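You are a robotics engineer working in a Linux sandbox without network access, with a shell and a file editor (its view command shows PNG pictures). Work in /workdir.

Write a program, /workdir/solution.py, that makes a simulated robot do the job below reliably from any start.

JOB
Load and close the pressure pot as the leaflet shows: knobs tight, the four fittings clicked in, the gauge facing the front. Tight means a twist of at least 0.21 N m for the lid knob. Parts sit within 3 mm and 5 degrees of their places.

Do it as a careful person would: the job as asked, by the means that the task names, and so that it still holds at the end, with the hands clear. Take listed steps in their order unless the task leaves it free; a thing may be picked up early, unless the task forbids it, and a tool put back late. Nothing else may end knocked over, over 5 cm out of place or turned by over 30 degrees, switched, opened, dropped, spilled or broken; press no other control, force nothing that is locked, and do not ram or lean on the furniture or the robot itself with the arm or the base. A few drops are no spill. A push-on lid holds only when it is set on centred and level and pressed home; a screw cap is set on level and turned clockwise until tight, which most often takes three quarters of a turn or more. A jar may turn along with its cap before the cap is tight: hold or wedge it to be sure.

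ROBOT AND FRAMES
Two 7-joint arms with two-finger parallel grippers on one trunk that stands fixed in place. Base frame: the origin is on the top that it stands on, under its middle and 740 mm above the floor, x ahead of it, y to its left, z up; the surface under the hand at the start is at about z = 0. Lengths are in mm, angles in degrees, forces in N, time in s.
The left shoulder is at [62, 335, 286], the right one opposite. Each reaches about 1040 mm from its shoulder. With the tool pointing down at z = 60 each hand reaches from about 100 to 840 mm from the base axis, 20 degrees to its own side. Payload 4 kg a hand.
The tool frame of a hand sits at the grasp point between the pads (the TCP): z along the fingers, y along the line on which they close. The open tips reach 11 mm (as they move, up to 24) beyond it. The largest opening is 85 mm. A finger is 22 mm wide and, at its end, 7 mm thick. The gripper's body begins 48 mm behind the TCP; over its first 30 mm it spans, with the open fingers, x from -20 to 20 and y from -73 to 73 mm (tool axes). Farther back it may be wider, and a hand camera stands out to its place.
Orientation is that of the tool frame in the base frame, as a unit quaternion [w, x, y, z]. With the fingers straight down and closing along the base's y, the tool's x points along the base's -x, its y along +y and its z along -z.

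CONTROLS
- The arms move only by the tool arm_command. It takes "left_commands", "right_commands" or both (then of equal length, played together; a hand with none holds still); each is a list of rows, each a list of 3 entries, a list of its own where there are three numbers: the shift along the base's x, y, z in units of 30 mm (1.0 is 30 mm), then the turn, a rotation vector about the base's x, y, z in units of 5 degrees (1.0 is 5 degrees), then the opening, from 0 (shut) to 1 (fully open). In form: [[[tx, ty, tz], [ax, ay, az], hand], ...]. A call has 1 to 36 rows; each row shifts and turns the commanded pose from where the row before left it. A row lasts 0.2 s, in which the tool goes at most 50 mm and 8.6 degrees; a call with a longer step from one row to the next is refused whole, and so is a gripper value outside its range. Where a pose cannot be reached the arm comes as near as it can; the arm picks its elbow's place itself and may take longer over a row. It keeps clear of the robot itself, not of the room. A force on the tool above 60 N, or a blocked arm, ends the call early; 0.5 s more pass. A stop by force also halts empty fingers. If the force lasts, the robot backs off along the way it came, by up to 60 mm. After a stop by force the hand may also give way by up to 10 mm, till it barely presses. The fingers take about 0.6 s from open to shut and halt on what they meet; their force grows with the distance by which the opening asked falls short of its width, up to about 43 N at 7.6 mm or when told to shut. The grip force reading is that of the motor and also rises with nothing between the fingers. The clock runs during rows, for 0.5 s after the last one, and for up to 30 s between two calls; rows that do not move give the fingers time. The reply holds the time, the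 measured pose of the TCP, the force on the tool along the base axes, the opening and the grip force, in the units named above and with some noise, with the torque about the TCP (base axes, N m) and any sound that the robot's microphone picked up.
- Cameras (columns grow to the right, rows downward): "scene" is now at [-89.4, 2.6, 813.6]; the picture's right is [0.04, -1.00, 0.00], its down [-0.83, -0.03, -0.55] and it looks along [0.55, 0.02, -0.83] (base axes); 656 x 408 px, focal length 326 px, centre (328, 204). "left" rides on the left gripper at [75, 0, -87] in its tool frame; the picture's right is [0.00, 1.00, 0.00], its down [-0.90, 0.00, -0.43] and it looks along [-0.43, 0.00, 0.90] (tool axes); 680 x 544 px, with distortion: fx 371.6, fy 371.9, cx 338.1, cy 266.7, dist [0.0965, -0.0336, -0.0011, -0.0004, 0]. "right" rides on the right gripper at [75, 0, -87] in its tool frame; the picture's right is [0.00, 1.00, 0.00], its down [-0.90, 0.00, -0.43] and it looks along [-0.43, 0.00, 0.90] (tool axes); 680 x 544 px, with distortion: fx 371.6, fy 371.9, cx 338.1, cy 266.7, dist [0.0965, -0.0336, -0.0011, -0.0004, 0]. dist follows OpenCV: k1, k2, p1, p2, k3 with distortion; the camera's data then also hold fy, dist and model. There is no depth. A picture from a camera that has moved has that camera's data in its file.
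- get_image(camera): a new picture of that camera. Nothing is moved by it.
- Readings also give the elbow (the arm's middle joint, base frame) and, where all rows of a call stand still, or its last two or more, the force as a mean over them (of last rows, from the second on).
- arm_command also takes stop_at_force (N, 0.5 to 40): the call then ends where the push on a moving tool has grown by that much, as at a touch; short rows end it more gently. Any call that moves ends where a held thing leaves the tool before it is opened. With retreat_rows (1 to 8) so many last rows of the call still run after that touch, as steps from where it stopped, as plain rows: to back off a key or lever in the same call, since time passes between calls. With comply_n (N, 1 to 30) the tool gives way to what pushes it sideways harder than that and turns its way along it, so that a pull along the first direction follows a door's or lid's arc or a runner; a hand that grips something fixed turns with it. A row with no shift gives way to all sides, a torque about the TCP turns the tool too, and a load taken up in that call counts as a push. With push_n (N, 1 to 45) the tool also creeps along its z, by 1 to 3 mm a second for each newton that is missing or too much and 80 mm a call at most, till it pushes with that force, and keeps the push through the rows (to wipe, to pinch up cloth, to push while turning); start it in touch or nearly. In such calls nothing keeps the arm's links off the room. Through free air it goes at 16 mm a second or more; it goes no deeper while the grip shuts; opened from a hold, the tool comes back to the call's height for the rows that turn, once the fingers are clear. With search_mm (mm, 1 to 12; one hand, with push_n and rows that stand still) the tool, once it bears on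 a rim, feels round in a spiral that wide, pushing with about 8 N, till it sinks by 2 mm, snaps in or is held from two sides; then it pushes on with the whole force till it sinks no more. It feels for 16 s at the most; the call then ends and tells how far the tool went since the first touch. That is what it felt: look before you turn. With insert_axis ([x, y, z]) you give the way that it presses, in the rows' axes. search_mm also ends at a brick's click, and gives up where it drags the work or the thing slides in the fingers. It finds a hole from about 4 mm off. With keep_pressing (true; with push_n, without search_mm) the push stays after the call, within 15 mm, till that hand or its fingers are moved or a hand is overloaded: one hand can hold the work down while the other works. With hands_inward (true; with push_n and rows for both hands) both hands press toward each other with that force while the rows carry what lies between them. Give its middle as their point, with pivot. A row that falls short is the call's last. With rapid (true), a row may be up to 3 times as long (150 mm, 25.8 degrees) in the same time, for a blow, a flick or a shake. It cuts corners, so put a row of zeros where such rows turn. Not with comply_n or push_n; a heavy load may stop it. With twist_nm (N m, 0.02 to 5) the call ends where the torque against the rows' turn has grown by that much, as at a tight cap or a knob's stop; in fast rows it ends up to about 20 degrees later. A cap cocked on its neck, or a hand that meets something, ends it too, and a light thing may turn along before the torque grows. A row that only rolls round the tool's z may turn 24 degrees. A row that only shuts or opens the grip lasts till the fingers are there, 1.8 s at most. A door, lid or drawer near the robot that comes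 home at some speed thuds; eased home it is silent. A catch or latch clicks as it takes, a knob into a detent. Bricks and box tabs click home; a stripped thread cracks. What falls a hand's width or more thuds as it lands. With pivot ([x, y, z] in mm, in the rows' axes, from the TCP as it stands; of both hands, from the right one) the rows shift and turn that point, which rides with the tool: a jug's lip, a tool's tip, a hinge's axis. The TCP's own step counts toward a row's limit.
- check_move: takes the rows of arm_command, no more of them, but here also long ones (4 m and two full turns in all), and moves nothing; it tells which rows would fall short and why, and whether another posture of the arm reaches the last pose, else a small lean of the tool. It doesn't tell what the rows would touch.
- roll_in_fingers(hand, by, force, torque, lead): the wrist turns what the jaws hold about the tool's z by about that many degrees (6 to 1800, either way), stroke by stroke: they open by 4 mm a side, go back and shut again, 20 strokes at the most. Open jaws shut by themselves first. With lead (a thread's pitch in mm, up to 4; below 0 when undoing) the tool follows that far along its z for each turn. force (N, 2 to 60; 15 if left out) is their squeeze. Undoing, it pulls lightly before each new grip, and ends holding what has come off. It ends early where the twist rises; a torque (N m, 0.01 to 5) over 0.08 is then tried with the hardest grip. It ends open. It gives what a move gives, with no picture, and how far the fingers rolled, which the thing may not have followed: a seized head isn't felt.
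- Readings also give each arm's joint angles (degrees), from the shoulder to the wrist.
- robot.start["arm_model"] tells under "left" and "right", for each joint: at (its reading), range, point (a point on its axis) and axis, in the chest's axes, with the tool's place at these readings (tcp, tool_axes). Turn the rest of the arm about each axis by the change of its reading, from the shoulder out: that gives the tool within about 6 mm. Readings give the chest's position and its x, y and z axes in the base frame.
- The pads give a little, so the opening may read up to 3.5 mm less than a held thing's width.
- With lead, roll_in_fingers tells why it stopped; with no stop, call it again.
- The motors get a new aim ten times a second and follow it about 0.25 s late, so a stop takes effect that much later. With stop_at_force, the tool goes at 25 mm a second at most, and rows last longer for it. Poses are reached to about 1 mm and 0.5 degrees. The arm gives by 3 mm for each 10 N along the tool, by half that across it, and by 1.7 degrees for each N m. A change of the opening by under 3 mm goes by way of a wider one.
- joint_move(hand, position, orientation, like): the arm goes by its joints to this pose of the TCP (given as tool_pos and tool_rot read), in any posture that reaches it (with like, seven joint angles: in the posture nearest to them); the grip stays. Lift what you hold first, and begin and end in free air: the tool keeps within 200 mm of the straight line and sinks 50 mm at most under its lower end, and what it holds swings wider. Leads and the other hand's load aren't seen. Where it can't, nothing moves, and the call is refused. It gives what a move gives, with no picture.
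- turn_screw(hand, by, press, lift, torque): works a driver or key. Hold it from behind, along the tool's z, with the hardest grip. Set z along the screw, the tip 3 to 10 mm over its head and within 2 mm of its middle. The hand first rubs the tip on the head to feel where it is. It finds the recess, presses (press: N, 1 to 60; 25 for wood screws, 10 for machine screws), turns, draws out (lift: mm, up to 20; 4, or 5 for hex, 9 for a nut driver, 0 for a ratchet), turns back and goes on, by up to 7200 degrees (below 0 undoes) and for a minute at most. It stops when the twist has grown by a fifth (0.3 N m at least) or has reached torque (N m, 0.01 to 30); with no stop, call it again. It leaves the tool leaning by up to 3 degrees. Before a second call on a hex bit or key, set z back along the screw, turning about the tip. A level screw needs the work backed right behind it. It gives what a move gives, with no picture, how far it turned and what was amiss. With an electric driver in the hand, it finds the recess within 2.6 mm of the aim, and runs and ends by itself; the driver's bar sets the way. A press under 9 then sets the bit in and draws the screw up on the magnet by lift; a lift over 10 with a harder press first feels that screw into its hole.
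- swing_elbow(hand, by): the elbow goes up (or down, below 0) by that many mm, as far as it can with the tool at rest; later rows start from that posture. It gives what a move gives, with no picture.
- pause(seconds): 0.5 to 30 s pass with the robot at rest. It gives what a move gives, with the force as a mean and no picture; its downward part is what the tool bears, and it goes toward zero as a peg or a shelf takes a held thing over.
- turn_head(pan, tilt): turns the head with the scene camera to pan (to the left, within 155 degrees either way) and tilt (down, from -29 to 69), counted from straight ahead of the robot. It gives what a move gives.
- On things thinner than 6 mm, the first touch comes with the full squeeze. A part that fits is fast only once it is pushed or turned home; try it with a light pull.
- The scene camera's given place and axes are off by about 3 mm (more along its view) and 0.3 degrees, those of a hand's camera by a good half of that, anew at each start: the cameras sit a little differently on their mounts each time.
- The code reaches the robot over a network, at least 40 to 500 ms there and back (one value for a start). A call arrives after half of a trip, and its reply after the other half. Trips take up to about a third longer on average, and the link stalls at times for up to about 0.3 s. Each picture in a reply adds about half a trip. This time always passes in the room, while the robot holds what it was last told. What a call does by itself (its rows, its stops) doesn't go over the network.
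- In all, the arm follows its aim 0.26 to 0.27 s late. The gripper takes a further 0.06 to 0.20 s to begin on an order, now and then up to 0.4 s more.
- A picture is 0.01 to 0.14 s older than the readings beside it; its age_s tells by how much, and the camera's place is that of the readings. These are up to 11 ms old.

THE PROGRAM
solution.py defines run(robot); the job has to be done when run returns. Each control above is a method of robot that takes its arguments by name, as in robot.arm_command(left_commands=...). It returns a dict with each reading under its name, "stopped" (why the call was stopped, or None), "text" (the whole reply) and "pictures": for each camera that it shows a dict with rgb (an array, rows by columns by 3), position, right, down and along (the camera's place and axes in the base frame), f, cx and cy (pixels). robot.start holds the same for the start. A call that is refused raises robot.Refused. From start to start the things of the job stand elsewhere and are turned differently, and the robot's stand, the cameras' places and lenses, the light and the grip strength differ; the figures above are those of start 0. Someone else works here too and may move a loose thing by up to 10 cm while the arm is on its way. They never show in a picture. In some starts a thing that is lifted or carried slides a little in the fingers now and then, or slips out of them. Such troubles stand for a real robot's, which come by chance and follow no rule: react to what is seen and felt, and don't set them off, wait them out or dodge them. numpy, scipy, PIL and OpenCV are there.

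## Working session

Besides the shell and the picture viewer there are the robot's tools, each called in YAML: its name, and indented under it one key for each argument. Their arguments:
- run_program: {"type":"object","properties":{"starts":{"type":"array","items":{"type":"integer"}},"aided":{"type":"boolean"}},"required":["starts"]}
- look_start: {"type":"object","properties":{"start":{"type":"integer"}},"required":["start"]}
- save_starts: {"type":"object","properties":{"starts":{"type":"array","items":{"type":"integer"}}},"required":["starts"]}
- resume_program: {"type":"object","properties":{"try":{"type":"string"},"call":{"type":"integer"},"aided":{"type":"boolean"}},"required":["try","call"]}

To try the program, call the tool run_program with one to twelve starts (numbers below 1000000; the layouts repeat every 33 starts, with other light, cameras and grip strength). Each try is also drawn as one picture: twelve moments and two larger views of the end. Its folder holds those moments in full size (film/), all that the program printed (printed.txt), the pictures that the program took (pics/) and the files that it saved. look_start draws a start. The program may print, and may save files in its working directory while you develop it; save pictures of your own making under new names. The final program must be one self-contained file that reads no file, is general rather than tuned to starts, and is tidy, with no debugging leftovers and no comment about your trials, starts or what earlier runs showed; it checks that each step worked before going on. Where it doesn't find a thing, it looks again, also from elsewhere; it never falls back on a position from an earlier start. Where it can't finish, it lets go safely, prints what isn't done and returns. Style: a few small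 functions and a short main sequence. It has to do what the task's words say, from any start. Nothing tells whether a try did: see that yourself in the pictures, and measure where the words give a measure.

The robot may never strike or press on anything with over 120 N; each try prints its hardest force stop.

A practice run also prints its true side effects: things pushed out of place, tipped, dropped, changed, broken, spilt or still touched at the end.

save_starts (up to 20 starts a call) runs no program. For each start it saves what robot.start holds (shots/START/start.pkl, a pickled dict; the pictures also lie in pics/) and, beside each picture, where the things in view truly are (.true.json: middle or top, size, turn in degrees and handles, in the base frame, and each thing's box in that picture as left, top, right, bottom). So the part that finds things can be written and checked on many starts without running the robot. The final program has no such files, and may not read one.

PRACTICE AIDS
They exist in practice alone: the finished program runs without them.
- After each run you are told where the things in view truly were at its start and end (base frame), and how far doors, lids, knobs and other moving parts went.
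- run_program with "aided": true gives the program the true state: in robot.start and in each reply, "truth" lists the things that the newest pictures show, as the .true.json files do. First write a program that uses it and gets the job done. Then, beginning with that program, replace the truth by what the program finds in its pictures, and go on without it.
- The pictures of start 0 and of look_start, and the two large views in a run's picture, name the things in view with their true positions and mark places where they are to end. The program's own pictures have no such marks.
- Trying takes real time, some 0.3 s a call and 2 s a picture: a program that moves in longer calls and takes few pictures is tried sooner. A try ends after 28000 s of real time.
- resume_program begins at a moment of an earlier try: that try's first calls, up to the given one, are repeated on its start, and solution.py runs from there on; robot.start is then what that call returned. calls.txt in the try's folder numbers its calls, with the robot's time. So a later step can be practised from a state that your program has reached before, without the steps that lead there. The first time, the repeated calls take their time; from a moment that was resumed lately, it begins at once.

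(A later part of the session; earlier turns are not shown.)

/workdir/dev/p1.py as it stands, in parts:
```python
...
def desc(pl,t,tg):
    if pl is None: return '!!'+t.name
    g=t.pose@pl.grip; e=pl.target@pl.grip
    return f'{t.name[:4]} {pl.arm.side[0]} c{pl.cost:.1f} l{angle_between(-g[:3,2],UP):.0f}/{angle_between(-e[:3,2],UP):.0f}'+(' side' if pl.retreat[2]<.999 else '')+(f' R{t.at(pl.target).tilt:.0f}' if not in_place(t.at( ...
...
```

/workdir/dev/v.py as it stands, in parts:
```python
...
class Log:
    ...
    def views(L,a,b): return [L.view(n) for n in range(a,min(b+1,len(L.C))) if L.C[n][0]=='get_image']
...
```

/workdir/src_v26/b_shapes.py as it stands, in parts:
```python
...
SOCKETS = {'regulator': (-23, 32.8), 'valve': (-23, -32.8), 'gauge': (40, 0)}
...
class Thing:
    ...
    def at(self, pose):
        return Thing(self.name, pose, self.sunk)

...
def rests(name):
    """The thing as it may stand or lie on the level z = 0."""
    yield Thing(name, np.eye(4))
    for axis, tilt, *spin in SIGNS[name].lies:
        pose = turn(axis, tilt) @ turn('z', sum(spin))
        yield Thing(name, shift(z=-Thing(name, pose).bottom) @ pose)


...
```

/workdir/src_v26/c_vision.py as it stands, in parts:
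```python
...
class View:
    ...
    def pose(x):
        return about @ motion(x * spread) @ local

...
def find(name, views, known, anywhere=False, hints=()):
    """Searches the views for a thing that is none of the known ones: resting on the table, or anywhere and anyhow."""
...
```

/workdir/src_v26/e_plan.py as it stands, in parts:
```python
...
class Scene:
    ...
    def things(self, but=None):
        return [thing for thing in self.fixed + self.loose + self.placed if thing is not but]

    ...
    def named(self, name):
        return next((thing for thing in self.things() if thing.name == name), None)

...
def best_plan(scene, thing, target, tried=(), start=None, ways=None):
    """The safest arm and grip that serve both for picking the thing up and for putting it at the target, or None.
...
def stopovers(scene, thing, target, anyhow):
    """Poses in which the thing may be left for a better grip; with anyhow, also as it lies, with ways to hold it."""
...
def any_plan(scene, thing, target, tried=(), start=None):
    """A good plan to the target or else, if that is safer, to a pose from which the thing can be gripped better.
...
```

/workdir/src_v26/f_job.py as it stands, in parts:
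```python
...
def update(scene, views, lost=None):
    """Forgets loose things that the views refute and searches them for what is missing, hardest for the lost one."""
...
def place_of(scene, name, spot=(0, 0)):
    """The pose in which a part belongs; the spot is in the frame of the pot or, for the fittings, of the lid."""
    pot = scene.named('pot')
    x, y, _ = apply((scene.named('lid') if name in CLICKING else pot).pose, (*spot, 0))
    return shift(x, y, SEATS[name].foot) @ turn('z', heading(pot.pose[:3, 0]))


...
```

```bash
cd /workdir; for s in 90 34; do echo "--- $s"; sed -n '/===== gauge/,$p' runs/031_start$s/trace.txt | grep -v "FAILED in transfer" | cut -c1-150 | head -24; done; echo --- 97;  sed -n '/===== valve/,/===== gauge/p' runs/031_start97/trace.txt | grep -v "FAILED in transfer"| cut -c1-160 | head -32; echo --- 74;  sed -n '/===== gauge/,$p' runs/031_start74/trace.txt | grep -v "FAILED in transfer"| cut -c1-160 | head -14
cd dev; cat > r72.py <<'E'
from p1 import *
L=Log('031',72); sc=L.at(488); V=L.views(474,488); g=sc.named('gauge'); sc.loose.remove(g)
t=find('gauge',V,sc.things(),True); sc.loose.append(t); update(sc,V); tg=place_of(sc,'gauge',SOCKETS['gauge']); print(t.pose.round(2),t.tilt,t.bottom)
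print('direct',desc(best_plan(sc,t,tg),t,tg))
for st,w in list(stopovers(sc,t,tg,False)):
    p=best_plan(sc,t,st); 
    if p: print(st[:3,3].round(),round(t.at(st).tilt),desc(p,t,tg),'->',desc(best_plan(sc,t,tg,start=st),t.at(st),tg))
pl=any_plan(sc,t,tg); print(desc(pl,t,tg),pl.target.round(2)); on=any_plan(sc,t,tg,start=pl.target); print(desc(on,t.at(pl.target),tg),on.target.round(2))
print([(round(r.tilt),r.pose[:3,:3].round(2)[2]) for r in rests('gauge')])
E
OMP_NUM_THREADS=1 python3 r72.py; grep -n "^def rests" -A28 ../src/*.py | cut -d- -f3-; grep -n "^def settled" -A22 ../src/c_vision.py | cut -d- -f2-
```

```text
--- 90
[334 t818] ===== gauge
[340 t830] located gauge@[330 -25  34] t0/0 err[ 0.3 -0.4 -0.3] y-3 [0.50 2.0 0.80]
[340 t830] plan left c2.2 w22+11 lean 10/10  [360. 120. 145.]
[351 t850] INJECT drop gauge [328. -26. 292.]
[352 t852]    arm_command [328.1 -26.  292.1] f [-0.1  0.1  0.5] ['heard: thud']
[368 t887] EXAMINE gauge@[329 -24  34] t0/90 err[-33.   11.7  -2.3] y-6 4 views -> gauge@[360 -39  30] t105/90 err[-2.1 -3.1 -5.9] y-172
[368 t887] located gauge@[360 -39  30] t105/90 err[-2.1 -3.1 -5.9] y-172 [0.47 1.8 0.55]
[368 t887] plan right c17.4 w20+11 lean 40/40 side [ 257. -324.   35.]
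[385 t946] FAILED in pick : the fingers did not close on the gauge
[397 t971] EXAMINE gauge@[360 -39  31] t100/90 err[-1.6 -1.6 -4.8] y-178 4 views -> gauge@[361 -38  31] t99/90 err[-1.  -1.3 -4.5] y-176
[397 t971] located gauge@[361 -38  31] t99/90 err[-1.  -1.3 -4.5] y-176 [0.35 2.5 0.60]
[397 t971] plan left c19.5 w43+11 lean 48/3  [ 248. -321.    8.]
[404 t1003] FAILED in pick : the gauge has moved
[418 t1038] EXAMINE gauge@[361 -38  31] t99/90 err[-1.  -1.3 -4.5] y-176 4 views -> gauge@[361 -38  31] t100/90 err[-1.2 -1.2 -4.7] y-176
[418 t1038] located gauge@[361 -38  31] t100/90 err[-1.2 -1.2 -4.7] y-176 [0.34 2.5 0.59]
[418 t1038] NO PLAN
[418 t1038] NO PLAN
[418 t1038] plan right c8.9 w46+11 lean 20/20  [ 248. -321.   30.]
[422 t1076] FAILED in pick : the gauge has moved
[431 t1094] located gauge@[362 -37  33] t96/90 err[-0.4 -0.4 -2.8] y-177 [0.37 1.7 0.63]
[431 t1094] plan left c19.2 w43+11 lean 46/3  [ 248. -321.    8.]
[438 t1119] FAILED in pick : the gauge has moved
[452 t1153] EXAMINE gauge@[362 -37  33] t96/90 err[-0.4 -0.4 -2.8] y-177 4 views -> gauge@[361 -38  31] t99/90 err[-0.9 -1.3 -4.9] y-176
[452 t1153] located gauge@[361 -38  31] t99/90 err[-0.9 -1.3 -4.9] y-176 [0.33 2.5 0.59]
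--- 34
[388 t1050] ===== gauge
[394 t1064] located gauge@[432 -43  34] t0/0 err[-0.1  0.4 -0.3] y1 [0.73 1.6 0.73]
[394 t1064] plan left c3.0 w43+11 lean 20/20  [459.  71. 145.]
[404 t1086] INJECT drop gauge [429. -47. 136.]
[407 t1091] FAILED in pick : the gauge slipped out of the fingers
[422 t1134] EXAMINE gauge@[432 -42  34] t0/90 err[-33.4 -42.8  14.7] y5 4 views -> None
[431 t1172] EXAMINE gauge@[459  71 179] t0/90 err[ -5.5  69.7 159.7] y119 4 views -> None
[431 t1172] overview
[486 t1331] FAILED in locate : the gauge is not to be seen
[494 t1382] EXAMINE gauge@[459  71 179] t0/90 err[ -5.5  69.7 159.7] y119 4 views -> None
[497 t1400] end; cpu 174 real 1809
--- 97
[296 t843] ===== valve
[303 t860] located valve@[ 364 -359   24] t0/0 err[-0.2 -0.1 -0. ] [0.74 2.0 0.88]
[303 t860] plan right c1.3 w20+11 lean 10/10  [347. -13. 145.]
[314 t886] INJECT drop valve [ 366. -360.  119.]
[317 t891] FAILED in pick : the valve slipped out of the fingers
[324 t905] located valve@[ 319 -377   10] t90/90 err[ 0.6  0.1 -0. ] [0.61 2.0 0.91]
[324 t905] plan right c10.0 w20+11 lean 30/30  [455. 200.  10.]
[337 t933]    arm_command [ 324.1 -372.9   97.6] f [-0.5  0.6  0.9] ['stopped in row 7 (right hand): the held thing left the tool']
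[338 t935] FAILED in pick : the valve slipped out of the fingers
[350 t961] located valve@[ 352 -361   10] t90/90 err[ 0.2  0.1 -0. ] [0.76 3.0 0.90]
[350 t961] plan right c18.6 w20+11 lean 0/90  [347. -13. 145.]
[365 t991] FAILED in pick : the fingers did not close on the valve
[389 t1041] located valve@[ 430 -303   10] t90/90 err[-0.3 -0.4 -0. ] [0.69 2.9 0.86]
[389 t1041] NO PLAN
[401 t1094] located valve@[ 430 -303   10] t90/90 err[ 0.  -0.2 -0. ] [0.69 2.8 0.89]
[401 t1094] plan right c12.7 w20+11 lean 40/50  [347. -13. 145.]
[409 t1112]    {'stop_at_force': 8} [ 424.2 -323.1   40.4] f [-0.8 -0.6  1.3] ['stopped in row 3 (right hand): touch']
[412 t1117] FAILED in pick : the right arm was held up
[424 t1142] located valve@[ 430 -303   10] t90/90 err[ 0.1 -0.4 -0. ] [0.71 2.8 0.85]
[424 t1142] plan right c14.7 w20+11 lean 40/50  [347. -13. 145.]
[432 t1166]    {'stop_at_force': 8} [ 426.2 -322.8   41.2] f [-0.4  0.3  1.1] ['stopped in row 3 (right hand): touch']
[435 t1171] FAILED in pick : the right arm was held up
[447 t1195] located valve@[ 430 -304   10] t90/90 err[ 0.4 -0.5 -0. ] [0.69 2.9 0.84]
[447 t1195] NO PLAN
[459 t1238] located valve@[ 430 -303   10] t90/90 err[ 0.5 -0.3 -0. ] [0.67 2.8 0.90]
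[459 t1238] NO PLAN
[471 t1286] located valve@[ 430 -303   10] t90/90 err[ 0.4 -0.4 -0. ] [0.69 2.8 0.84]
[471 t1286] NO PLAN
[483 t1335] located valve@[ 430 -303   10] t90/90 err[ 0.5 -0.2 -0. ] [0.70 2.8 0.91]
[483 t1335] NO PLAN
[483 t1335] FAILED in install : the valve could not be put in
[483 t1335] ===== gauge
--- 74
[369 t905] ===== gauge
[380 t937] located gauge@[269  59  17] t70/69 err[-0.1 -0.3 -0.4] y1 [0.73 2.8 0.64]
[380 t937] plan right c5.3 w47+11 lean 0/0  [ 422. -287.    6.]
[398 t988] INJECT drop gauge [275.  50. 241.]
[399 t990]    arm_command [275.3  50.  241.4] f [-0.9  0.1 -0.4] ['heard: thud']
[415 t1029] located gauge@[241  23  10] t89/90 err[-0.  -0.  -0.7] y2 [0.64 2.7 0.56]
[415 t1029] plan right c5.5 w67+11 lean 0/0  [ 434. -296.   11.]
[425 t1063]    {'stop_at_force': 8} [241.7  24.   36. ] f [-0.1 -0.3  2.7] ['stopped in row 14 (right hand): touch']
[428 t1067] FAILED in pick : the right arm was held up
[443 t1106] located gauge@[241  23  10] t91/90 err[ 0.5  0.4 -0.7] y2 [0.71 2.9 0.51]
[443 t1106] plan right c16.0 w43+11 lean 11/3  [ 416. -300.    8.]
[461 t1164] SET DOWN
[462 t1169]    {'stop_at_force': 4} [ 462.3 -300.6   28.6] f [ 0.7 -1.5  0.6] ['stopped in row 20 (right hand): touch']
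[477 t1194] located gauge@[ 448 -301   10] t89/90 err[ 0.5 -0.6 -1. ] y-1 [0.75 3.0 0.69]
[[ -0.    0.6  -0.8 238.6]
 [ -0.    0.8   0.6 165.4]
 [  1.    0.   -0.   11.2]
 [  0.    0.    0.    1. ]] 91.74283243164372 -1.9695549101590988
direct !!gauge
[245. 180.   8.] 83 gaug r c14.7 l12/3 R83 -> !!gauge
[232. 201.   8.] 83 gaug r c14.7 l12/3 R83 -> !!gauge
[208. 201.   8.] 83 gaug r c14.7 l12/3 R83 -> !!gauge
[195. 180.   8.] 83 gaug r c14.7 l12/3 R83 -> !!gauge
[208. 159.   8.] 83 gaug r c14.9 l12/3 R83 -> !!gauge
[232. 159.   8.] 83 gaug r c14.7 l12/3 R83 -> !!gauge
[625.  40.   8.] 83 gaug r c14.7 l12/3 R83 -> !!gauge
[612.  61.   8.] 83 gaug r c14.7 l12/3 R83 -> !!gauge
[588.  61.   8.] 83 gaug r c14.7 l12/3 R83 -> !!gauge
[575.  40.   8.] 83 gaug r c14.9 l12/3 R83 -> !!gauge
[588.  19.   8.] 83 gaug r c14.9 l12/3 R83 -> gaug l c5.1 l63/20
[612.  19.   8.] 83 gaug r c14.7 l12/3 R83 -> !!gauge
[ 385. -360.    8.] 83 gaug r c16.2 l12/3 R83 -> !!gauge
[ 372. -339.    8.] 83 gaug r c15.7 l12/3 R83 -> !!gauge
[ 348. -339.    8.] 83 gaug r c15.2 l12/3 R83 -> !!gauge
[ 335. -360.    8.] 83 gaug r c15.1 l12/3 R83 -> !!gauge
[ 348. -381.    8.] 83 gaug r c15.3 l12/3 R83 -> !!gauge
[ 372. -381.    8.] 83 gaug r c15.8 l12/3 R83 -> gaug l c4.6 l63/20
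gaug r c4.4 l0/0 R92 [[ -0.    0.6  -0.8 240.2]
 [ -0.    0.8   0.6 165.8]
 [  1.    0.   -0.   13.2]
 [  0.    0.    0.    1. ]]
gaug r c14.4 l12/3 R83 [[ -0.1   0.9   0.5 587.6]
 [ -0.1  -0.5   0.9  18.6]
 [  1.    0.    0.1   7.9]
 [  0.    0.    0.    1. ]]
[(0, array([0., 0., 1.])), (83, array([-1. ,  0. ,  0.1])), (83, array([1. , 0. , 0.1])), (65, array([0. , 0.9, 0.4])), (65, array([ 0. , -0.9,  0.4]))]
../src/b_shapes.py:185:def rests(name):
    """The thing as it may stand or lie on the level z = 0."""
    yield Thing(name, np.eye(4))
    for axis, tilt, *spin in SIGNS[name].lies:
        pose = turn(axis, tilt) @ turn('z', sum(spin))
        yield Thing(name, shift(z=-Thing(name, pose).bottom) @ pose)


def tip_reach(width):
    """How far the finger tips stand beyond the TCP at this opening."""
    return np.sqrt(57.15 ** 2 - (min(width, 85) / 2 - 6) ** 2) - 33


def finger_boxes(width):
    """Boxes (x0, x1, y0, y1, z0, z1 in the tool frame) round both fingers, the links and the palm."""
    y, z = width / 2, tip_reach(width)
    half = [(-11, 11, y, y + 7, z - 38, z), (-11, 11, y, y + 13, z - 38, z - 7), (-19, 19, y, y + 27, z - 56, z - 34),
            (-19, 19, min(y, 20), min(y + 45, 73), -48, min(z - 48, -30))]
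    mirrored = [(x0, x1, -y1, -y0, z0, z1) for x0, x1, y0, y1, z0, z1 in half]
    return half + mirrored + [(-20, 20, -62 - y / 4, 62 + y / 4, -92, -48)]


268:def settled(thing, views, reach=4):
    """The thing fitted to the views; resting as it would on the table unless the pictures clearly show otherwise."""
    name, reaches = thing.name, np.geomspace(reach, 1, 4 + int(reach / 10))
    if name in FIXTURES:
        return fitted(thing, views, (50, 50, .01, .01, .01, 20), reaches)
    free = fitted(thing, views, LOOSE, reaches)
    if name == 'gauge':
        rolls = [free.at(free.pose @ DIAL @ turn('z', angle) @ inv(DIAL)) for angle in range(20, 350, 10)]
        rolled = max(rolls, key=lambda thing: agreement(thing, views)[0] - (thing.bottom < -4))
        free = max(free, fitted(rolled, views, LOOSE, reaches), key=lambda thing: evidence(thing, views))
    rest = min(rests(name), key=lambda rest: abs(rest.tilt - free.tilt))
    askew, lying = abs(rest.tilt - free.tilt), 1 < rest.tilt < 179
    if askew > {'lid': 1.5, 'seal': 3}.get(name, 40) or (name == 'gauge' and lying):
        return free
    rest.pose = turn('z', heading(free.pose[:3, 2 * lying])) @ rest.pose
    rest.pose[:3, 3] += apply(free.pose, SIGNS[name].point) - apply(rest.pose, SIGNS[name].point)
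    rest = fitted(rest, views, LEVEL, reaches[1:])
    for level in (0, 12) if name in HOLDER_HEIGHT else (0,):
        if -5 < rest.bottom - level < 2.5:
            rest = fitted(rest.at(shift(z=level - rest.bottom) @ rest.pose), views, SLIDING, reaches[1:])
    return free if askew > 4 and evidence(free, views) > 1.15 * evidence(rest, views) else rest
```

```bash
cd /workdir; cmp solution.py dev/final_v26.py && echo same; diff -r src src_v26 && echo srcsame; cat src/e_plan.py; cat dev/r72.py
```

```text
same
srcsame
# ---------------------------------------------------------------- planning

class Scene:
    """What is known of the table: the fixed things, the loose ones, and the parts that are in their places."""

    def __init__(self, robot):
        self.arms = [Arm(robot, 'left'), Arm(robot, 'right')]
        self.fixed, self.loose, self.placed = [Thing('robot', np.eye(4))], [], []
        self.busy, self.table = self.arms[1], None
        self.wood = self.rests = np.zeros((0, 3))  # the wooden rests: as seen last, and wherever they may be

    @property
    def headroom(self):
        """How low an empty hand may fly: over anything that someone may have moved, or that is not yet known."""
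        return 190 if self.named('leaflet') else TRAVEL_LEVEL

    def things(self, but=None):
        return [thing for thing in self.fixed + self.loose + self.placed if thing is not but]

    def cloud(self, but=None):
        return np.vstack([thing.surface for thing in self.things(but)] + [self.wood])

    def named(self, name):
        return next((thing for thing in self.things() if thing.name == name), None)

    def other(self, arm):
        return self.arms[arm is self.arms[0]]


class Obstacles:
    """Points on everything that an arm must keep clear of, with the other arm at rest."""

    def __init__(self, scene, arm, but=None):
        other = scene.other(arm)
        sizes = (55, 0, UPPER_ARM + 50), (55, 0, FOREARM + 50), (90, -HAND, 20)
        links = [prism('/', rectangle(r, r), *span).placed(frame)
                 for frame, (r, *span) in zip(other.frames(other.posture(other.rest)), sizes)]
        clouds = [thing.surface for thing in scene.things(but)] + [scene.wood, surface(links, 15)]
        self.arm, self.count = arm, len(clouds)
        self.owners = np.repeat(np.arange(len(clouds)), [len(cloud) for cloud in clouds])
        self.points = np.float32([*np.vstack(clouds).T, np.ones(len(self.owners))])

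    def crowding(self, poses, width, limit=np.inf, laden=False):
        """A cost that grows as hand or forearm near the table or an obstacle; infinite at a touch or the limit."""
        load = [np.percentile(self.arm.held.points, (0, 100), 0).T.ravel()] if self.arm.held and laden else []
        gaps, hand = np.full(self.count + 1, 35, np.float32), np.float32(load + finger_boxes(width) + HAND_BOXES)
        for pose in poses:
            forearm = self.arm.frames(self.arm.posture(pose))[1], np.float32([(-50, 50, -50, 50, 0, FOREARM)])
            for frame, boxes in ((pose, hand), forearm):
                local = np.float32(inv(frame)[:3]) @ self.points
                low, high = boxes.T[::2, :, None], boxes.T[1::2, :, None]
                near = np.flatnonzero(((local > low.min(1) - 35) & (local < high.max(1) + 35)).all(0))
                local = local.take(near, 1)[:, None]
                outside = np.maximum(low - local, local - high)
                if boxes is hand:  # the last of its boxes is round
                    outside[0, -1] = np.hypot(*local[:2, 0]) - high[0, -1]
                np.minimum.at(gaps, self.owners[near], outside.max(0).min(0))
            gaps[-1] = min(gaps[-1], apply(pose, corners(hand))[:, 2].min())
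            if gaps.min() < -1 or (cost := np.sum(6 / (gaps + 2) - 6 / 37)) >= limit:
                return np.inf
        return cost

    def risk(self, way, width, limit=np.inf):
        """The cost of moving in straight lines through these poses and on up to the travelling level."""
        cost = max(self.arm.strain(pose) for pose in way)
        if cost < limit:
            cost += self.crowding(self.path(way), width, limit - cost)
        if cost < limit:
            wrist_flips = np.abs(np.diff([self.arm.posture(pose)[4] for pose in self.path(way)])) > 90
            return cost + 8 * wrist_flips.any()
        return np.inf

    def path(self, way):
        yield way[0]
        for start, end in zip(way, way[1:] + [self.arm.raised(way[-1])]):
            step = difference(start, end)
            yield from (nudged(start, step * share) for share in np.linspace(0, 1, int(norm(step[:3]) / 25) + 2)[1:])


def grip_pose(point, width, lean=0, below=np.inf, beside=np.inf):
    """The tool's pose in a part's frame. The finger tips reach no farther than so much below and beside the point."""
    along, across = np.abs(turn('z', lean)[:2, 0]) + 1e-9
    depth = max(min((below - 11 * across) / along, (beside - 11 * along) / across), 0)
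    return shift(*point) @ turn('y', lean) @ DOWN @ shift(z=depth - tip_reach(width))


def holds(height, width, spins, leans, cost=0, radius=0, **reach):
    """Ways to hold a part at this height: for each lean about the closing line a cost, the width and tool poses."""
    return [(cost + (lean / 25) ** 2, width,
             [turn('z', spin) @ grip_pose((0, side, height), width, lean, **reach) for spin in spins])
            for lean in sorted({*leans, *np.negative(leans)}) for side in {-radius, radius}]


def between_pads(points, half_width):
    """The extent, along the closing line, of those points (in the tool's frame) that lie between pads this wide."""
    x, y, z = points[(abs(points[:, 0]) < half_width) & (points[:, 2] < tip_reach(0))].T
    return (y.min(), y.max()) if len(y) and z.min() > -25 else (-85, 85)


def pinches(thing):
    """Ways to hold a thing as it lies, from any side where the pads meet it squarely, for moving it aside."""
    found, base = [], heading(thing.pose[:3, 2 * (thing.tilt < 179)])
    for solid, lean in itertools.product([solid for solid in thing.solids if solid.facing is None], range(-40, 61, 20)):
        centre = apply(thing.pose, solid.points.mean(0))
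        below = min(centre[2] - thing.bottom - 2, 14)
        frames = [inv(thing.pose) @ shift(*centre) @ turn('z', base + spin) for spin in ALL_ROUND]
        local = [apply(inv(frame @ grip_pose((0, 0, 0), 0, lean, below)), SURFACES[thing.name]) for frame in frames]
        spans, cores = (np.array([between_pads(points, half) for points in local]) for half in (12, 6))
        widths = np.ptp(spans, axis=1)
        square = widths < np.min([np.roll(widths, 1), np.roll(widths, -1), np.ptp(cores, axis=1)], 0) + 1
        for k in np.flatnonzero(square & (widths < 70) & (below > 2 + abs(lean) / 6)):
            grip = frames[k] @ grip_pose((0, spans[k].mean(), 0), widths[k], lean, below)
            found.append((3 + (lean / 25) ** 2, widths[k], [grip]))
    return found


ALL_ROUND, FLATS, LOBE_TIPS = range(0, 360, 15), range(0, 360, 60), range(30, 360, 60)
STEEP, FLAT = (0, 10, 20, 30, 40, 50, 60), (50, 60, 70, 80, 90)
HOLDS = {
    'bottle': holds(108, 32, ALL_ROUND, STEEP, below=11),
    # Held by its neck, a lying bottle would turn in the fingers under its own weight.
    'lying bottle': holds(50, 56, ALL_ROUND, FLAT, -3, beside=22) + holds(50, 56, ALL_ROUND, FLAT, 1, beside=12),
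    'strainer': holds(91, 33, ALL_ROUND, STEEP, below=6.5) + holds(89, 33, ALL_ROUND, FLAT[1:], 1, beside=13)
                + holds(60, 23, ALL_ROUND, [120], -15, beside=10),
    'seal': holds(5, 10.5, ALL_ROUND, [0], radius=58, below=3.5)
            + holds(5, 10.5, ALL_ROUND, [10], 10, radius=58, below=5.5),
    'lid': holds(33, 24, np.arange(22.5, 360, 45), STEEP, below=10),
    'knob': holds(16, 31.5, FLATS, STEEP, below=9) + holds(16, 36, LOBE_TIPS, STEEP[1:] + FLAT, 3, below=12, beside=11)
            + holds(13, 31.5, FLATS, [120], -15, beside=0),
    'tube': holds(149, 16, ALL_ROUND, STEEP, below=11) + holds(145, 16, ALL_ROUND, FLAT, 1, beside=7),
    'regulator': holds(42, 25.6, ALL_ROUND, STEEP, below=14) + holds(41, 25.6, ALL_ROUND, FLAT, 1, beside=9.5)
                 + holds(36, 25.6, ALL_ROUND, [120], -15, beside=9.5),
    'valve': holds(32, 20, ALL_ROUND, STEEP, below=13) + holds(29, 20, ALL_ROUND, FLAT, 1, beside=7.5)
             + holds(28, 20, ALL_ROUND, [120], -15, beside=8),
    'gauge': holds(50, 22, (90, 270), STEEP + FLAT, below=14, beside=14)
             + holds(50, 22, (90, 270), [120], -15, below=14, beside=14)
             + holds(46, 43, (0, 180), STEEP, 1, below=10) + holds(46, 43, (0, 180), FLAT, 2, beside=8),
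}
# For each part: the height of its foot in its place, how far it sinks from being free to there, how far above its
# place it may be let go, and how far off it may then look.
Seat = namedtuple('Seat', 'foot depth slack tolerance')
SEATS = {'bottle': Seat(8, 124, 18, 2.8), 'strainer': Seat(38.3, 83, 15, 4.5), 'seal': Seat(128, 4, 12, 2.5),
         'lid': Seat(135, 26, 11, 2.5), 'knob': Seat(147.7, 13, 8, 5), 'tube': Seat(45, 128, 0, 4.5),
         **dict.fromkeys(SOCKETS, Seat(145, 12, 0, 4.5))}
KEYED, CLICKING = ('lid', 'gauge'), ('tube', *SOCKETS)


@dataclass
class Plan:
    """How to move a part: the grip is the tool's pose in the part's frame, the target the part's pose after."""
    cost: float
    arm: Arm = None
    width: float = None
    opening: float = None
    grip: np.ndarray = None
    retreat: np.ndarray = None
    target: np.ndarray = None


def way_out(arm, pose, lift, direction=UP):
    """The pose, the pose lifted, and a pose well clear of the surroundings, all square to the closing line."""
    square = np.eye(3) - np.outer(pose[:3, 1], pose[:3, 1])
    lifted = shift(*square @ UP * lift) @ pose
    return [pose, lifted, arm.within_reach(shift(*square @ direction * 55) @ lifted)]


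def lift_for(thing):
    """How far straight up the thing must go to be free of whatever it may stand in."""
    return max(15, SEATS[thing.name].depth + 8 if thing.tilt < 20 else 0)


def best_plan(scene, thing, target, tried=(), start=None, ways=None):
    """The safest arm and grip that serve both for picking the thing up and for putting it at the target, or None.
    Grasps like those tried before (pose and opening) cost more. With start, the thing is taken to be there."""
    around, thing = [Obstacles(scene, arm, thing) for arm in scene.arms], thing if start is None else thing.at(start)
    ways = ways or HOLDS['lying bottle' if thing.name == 'bottle' and thing.tilt > 20 else thing.name]
    choices = [(cost + tight + (obstacles.arm is not scene.busy) / 2, obstacles, width, width + margin, grips)
               for obstacles in around for cost, width, all_grips in ways for tight, margin in ((0, 11), (3, 5))
               for grips in ([[grip] for grip in all_grips] if thing.name in KEYED else [all_grips])]
    best, lift = Plan(40), lift_for(thing)
    for cost, obstacles, width, opening, grips in sorted(choices, key=lambda choice: choice[0]):
        arm, picks, alike = obstacles.arm, [], [pose for pose, gap in tried if abs(gap - opening) < 3]
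        for grip in grips:
            if (grasp := thing.pose @ grip)[2, 2] < -.4 and cost < best.cost:
                repeats = sum(np.sum(grasp[:3, :3] * pose[:3, :3]) > 2.8 for pose in alike)
                picks += [(2 * repeats + extra, way_out(arm, grasp, lift, retreat), grip, retreat)
                          for extra, retreat in [(0, UP), (3, -grasp[:3, 2])][:1 + (lift < 40)]]
        pick_cost, pick = cheapest(obstacles, picks, opening, best.cost - cost)
        if pick:
            depth = SEATS[thing.name].depth
            puts = [(0, way_out(arm, shift(z=3) @ target @ grip, depth + 6), target @ grip) for grip in grips]
            put_cost, put = cheapest(obstacles, puts, width + 8, best.cost - cost - pick_cost)
            if put:
                best = Plan(cost + pick_cost + put_cost, arm, width, opening, *pick[2:], put[2] @ inv(pick[2]))
    return best if best.arm else None


def spare_spots(scene, thing):
    """Open places on the table within easy reach and well apart, the roomiest first."""
    taken = np.vstack([scene.cloud(but=thing), scene.rests])[::5, :2]

    def room(spot):
        return min(norm(taken - spot, axis=1).min(), cv2.pointPolygonTest(scene.table, spot, True) + 50)

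    spots = sorted(itertools.product(range(220, 620, 20), range(-360, 361, 20)), key=room, reverse=True)
    while spots:
        yield spots[0]
        spots = [spot for spot in spots if norm(np.subtract(spot, spots[0])) > 150 and room(spot) > 50]


def laid_out(thing, spot, step=30):
    """Poses on this spot of the table in which the thing lies as it does now."""
    centred = shift(*-thing.centre[:2], -thing.bottom) @ thing.pose
    return [shift(*spot) @ turn('z', yaw) @ centred for yaw in range(0, 360, step)]


def stopovers(scene, thing, target, anyhow):
    """Poses in which the thing may be left for a better grip; with anyhow, also as it lies, with ways to hold it."""
    ways = pinches(thing) if anyhow else None
    if thing.name == 'gauge':
        yield from ((target @ turn('z', yaw), None) for yaw in (180, 90, 270))
    for spot in itertools.islice(spare_spots(scene, thing), 3):
        for rest in rests(thing.name):
            if rest.tilt < 179 and (rest.tilt > 1 or thing.name not in CLICKING):
                yield from ((pose, None) for pose in laid_out(rest, spot, 60))
        yield from ((pose, ways) for pose in laid_out(thing, spot) if ways)


def any_plan(scene, thing, target, tried=(), start=None):
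    """A good plan to the target or else, if that is safer, to a pose from which the thing can be gripped better.
    As a last resort, one that merely gets it out into the open."""
    best, last_resort = best_plan(scene, thing, target, tried, start), None
    for stop, ways in stopovers(scene, thing, target, start is None and thing.tilt > 20):
        if best and best.cost < 20:
            break
        plan = best_plan(scene, thing, stop, tried, start, ways)
        if plan and (best is None or plan.cost < best.cost - 3):
            onward = (any_plan if ways else best_plan)(scene, thing, target, start=stop)
            if onward and onward.cost < 20:
                best = plan
            elif ways and norm(stop[:2, 3] - thing.pose[:2, 3]) > 100:
                last_resort = last_resort or plan
    return best or last_resort


def cheapest(obstacles, options, width, limit):
    """Of options (a cost, a way, and more) the one with the least cost and risk, if that is under the limit."""
    best = None
    for option in options:
        if (cost := option[0] + obstacles.risk(option[1], width, limit - option[0] - .05)) < limit:
            limit, best = cost, option
    return limit, best


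def travel(scene, arm, goal):
    """Takes the tool to the goal, after the other arm has made room."""
    if arm is not scene.busy:
        cross(scene, scene.busy, scene.busy.rest)
    scene.busy = arm
    cross(scene, arm, goal)


def cross(scene, arm, goal):
    """Takes the tool up, across and down to the goal; no higher than ample room calls for."""
    obstacles, least = Obstacles(scene, arm), scene.headroom + 20 * bool(arm.held)
    for level in range(least + 1, TRAVEL_LEVEL + 100, 20):
        start, end = arm.raised(arm.pose, level), arm.raised(goal, level)
        way = [start] + arm.sweep(start, end, 20)
        lowest = min(map(arm.lowest, way))
        if lowest > TRAVEL_LEVEL - 10 or lowest > least - 5 and obstacles.crowding(way, 85, laden=True) < .06:
            break
    if not np.allclose(start, arm.pose):
        arm.move(start)
    arm.unwind()
    for pose in detour(obstacles, start, end) + [end]:
        arm.fly(pose)
    if not np.allclose(end, goal):
        arm.move(goal)


def detour(obstacles, *ends):
    """The stops, if any are needed, that keep the hand from swinging into the robot on its way between two poses."""
    for limit in range(125, 30, -15):
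        stops = [obstacles.arm.swung_out(end, limit) for end in ends]
        if obstacles.crowding(obstacles.arm.sweep(*stops, 20), 85, laden=True) < .5:
            break
    return [stop for stop, end in zip(stops, ends) if not np.allclose(stop, end)]


from p1 import *
L=Log('031',72); sc=L.at(488); V=L.views(474,488); g=sc.named('gauge'); sc.loose.remove(g)
t=find('gauge',V,sc.things(),True); sc.loose.append(t); update(sc,V); tg=place_of(sc,'gauge',SOCKETS['gauge']); print(t.pose.round(2),t.tilt,t.bottom)
print('direct',desc(best_plan(sc,t,tg),t,tg))
for st,w in list(stopovers(sc,t,tg,False)):
    p=best_plan(sc,t,st); 
    if p: print(st[:3,3].round(),round(t.at(st).tilt),desc(p,t,tg),'->',desc(best_plan(sc,t,tg,start=st),t.at(st),tg))
pl=any_plan(sc,t,tg); print(desc(pl,t,tg),pl.target.round(2)); on=any_plan(sc,t,tg,start=pl.target); print(desc(on,t.at(pl.target),tg),on.target.round(2))
print([(round(r.tilt),r.pose[:3,:3].round(2)[2]) for r in rests('gauge')])
```

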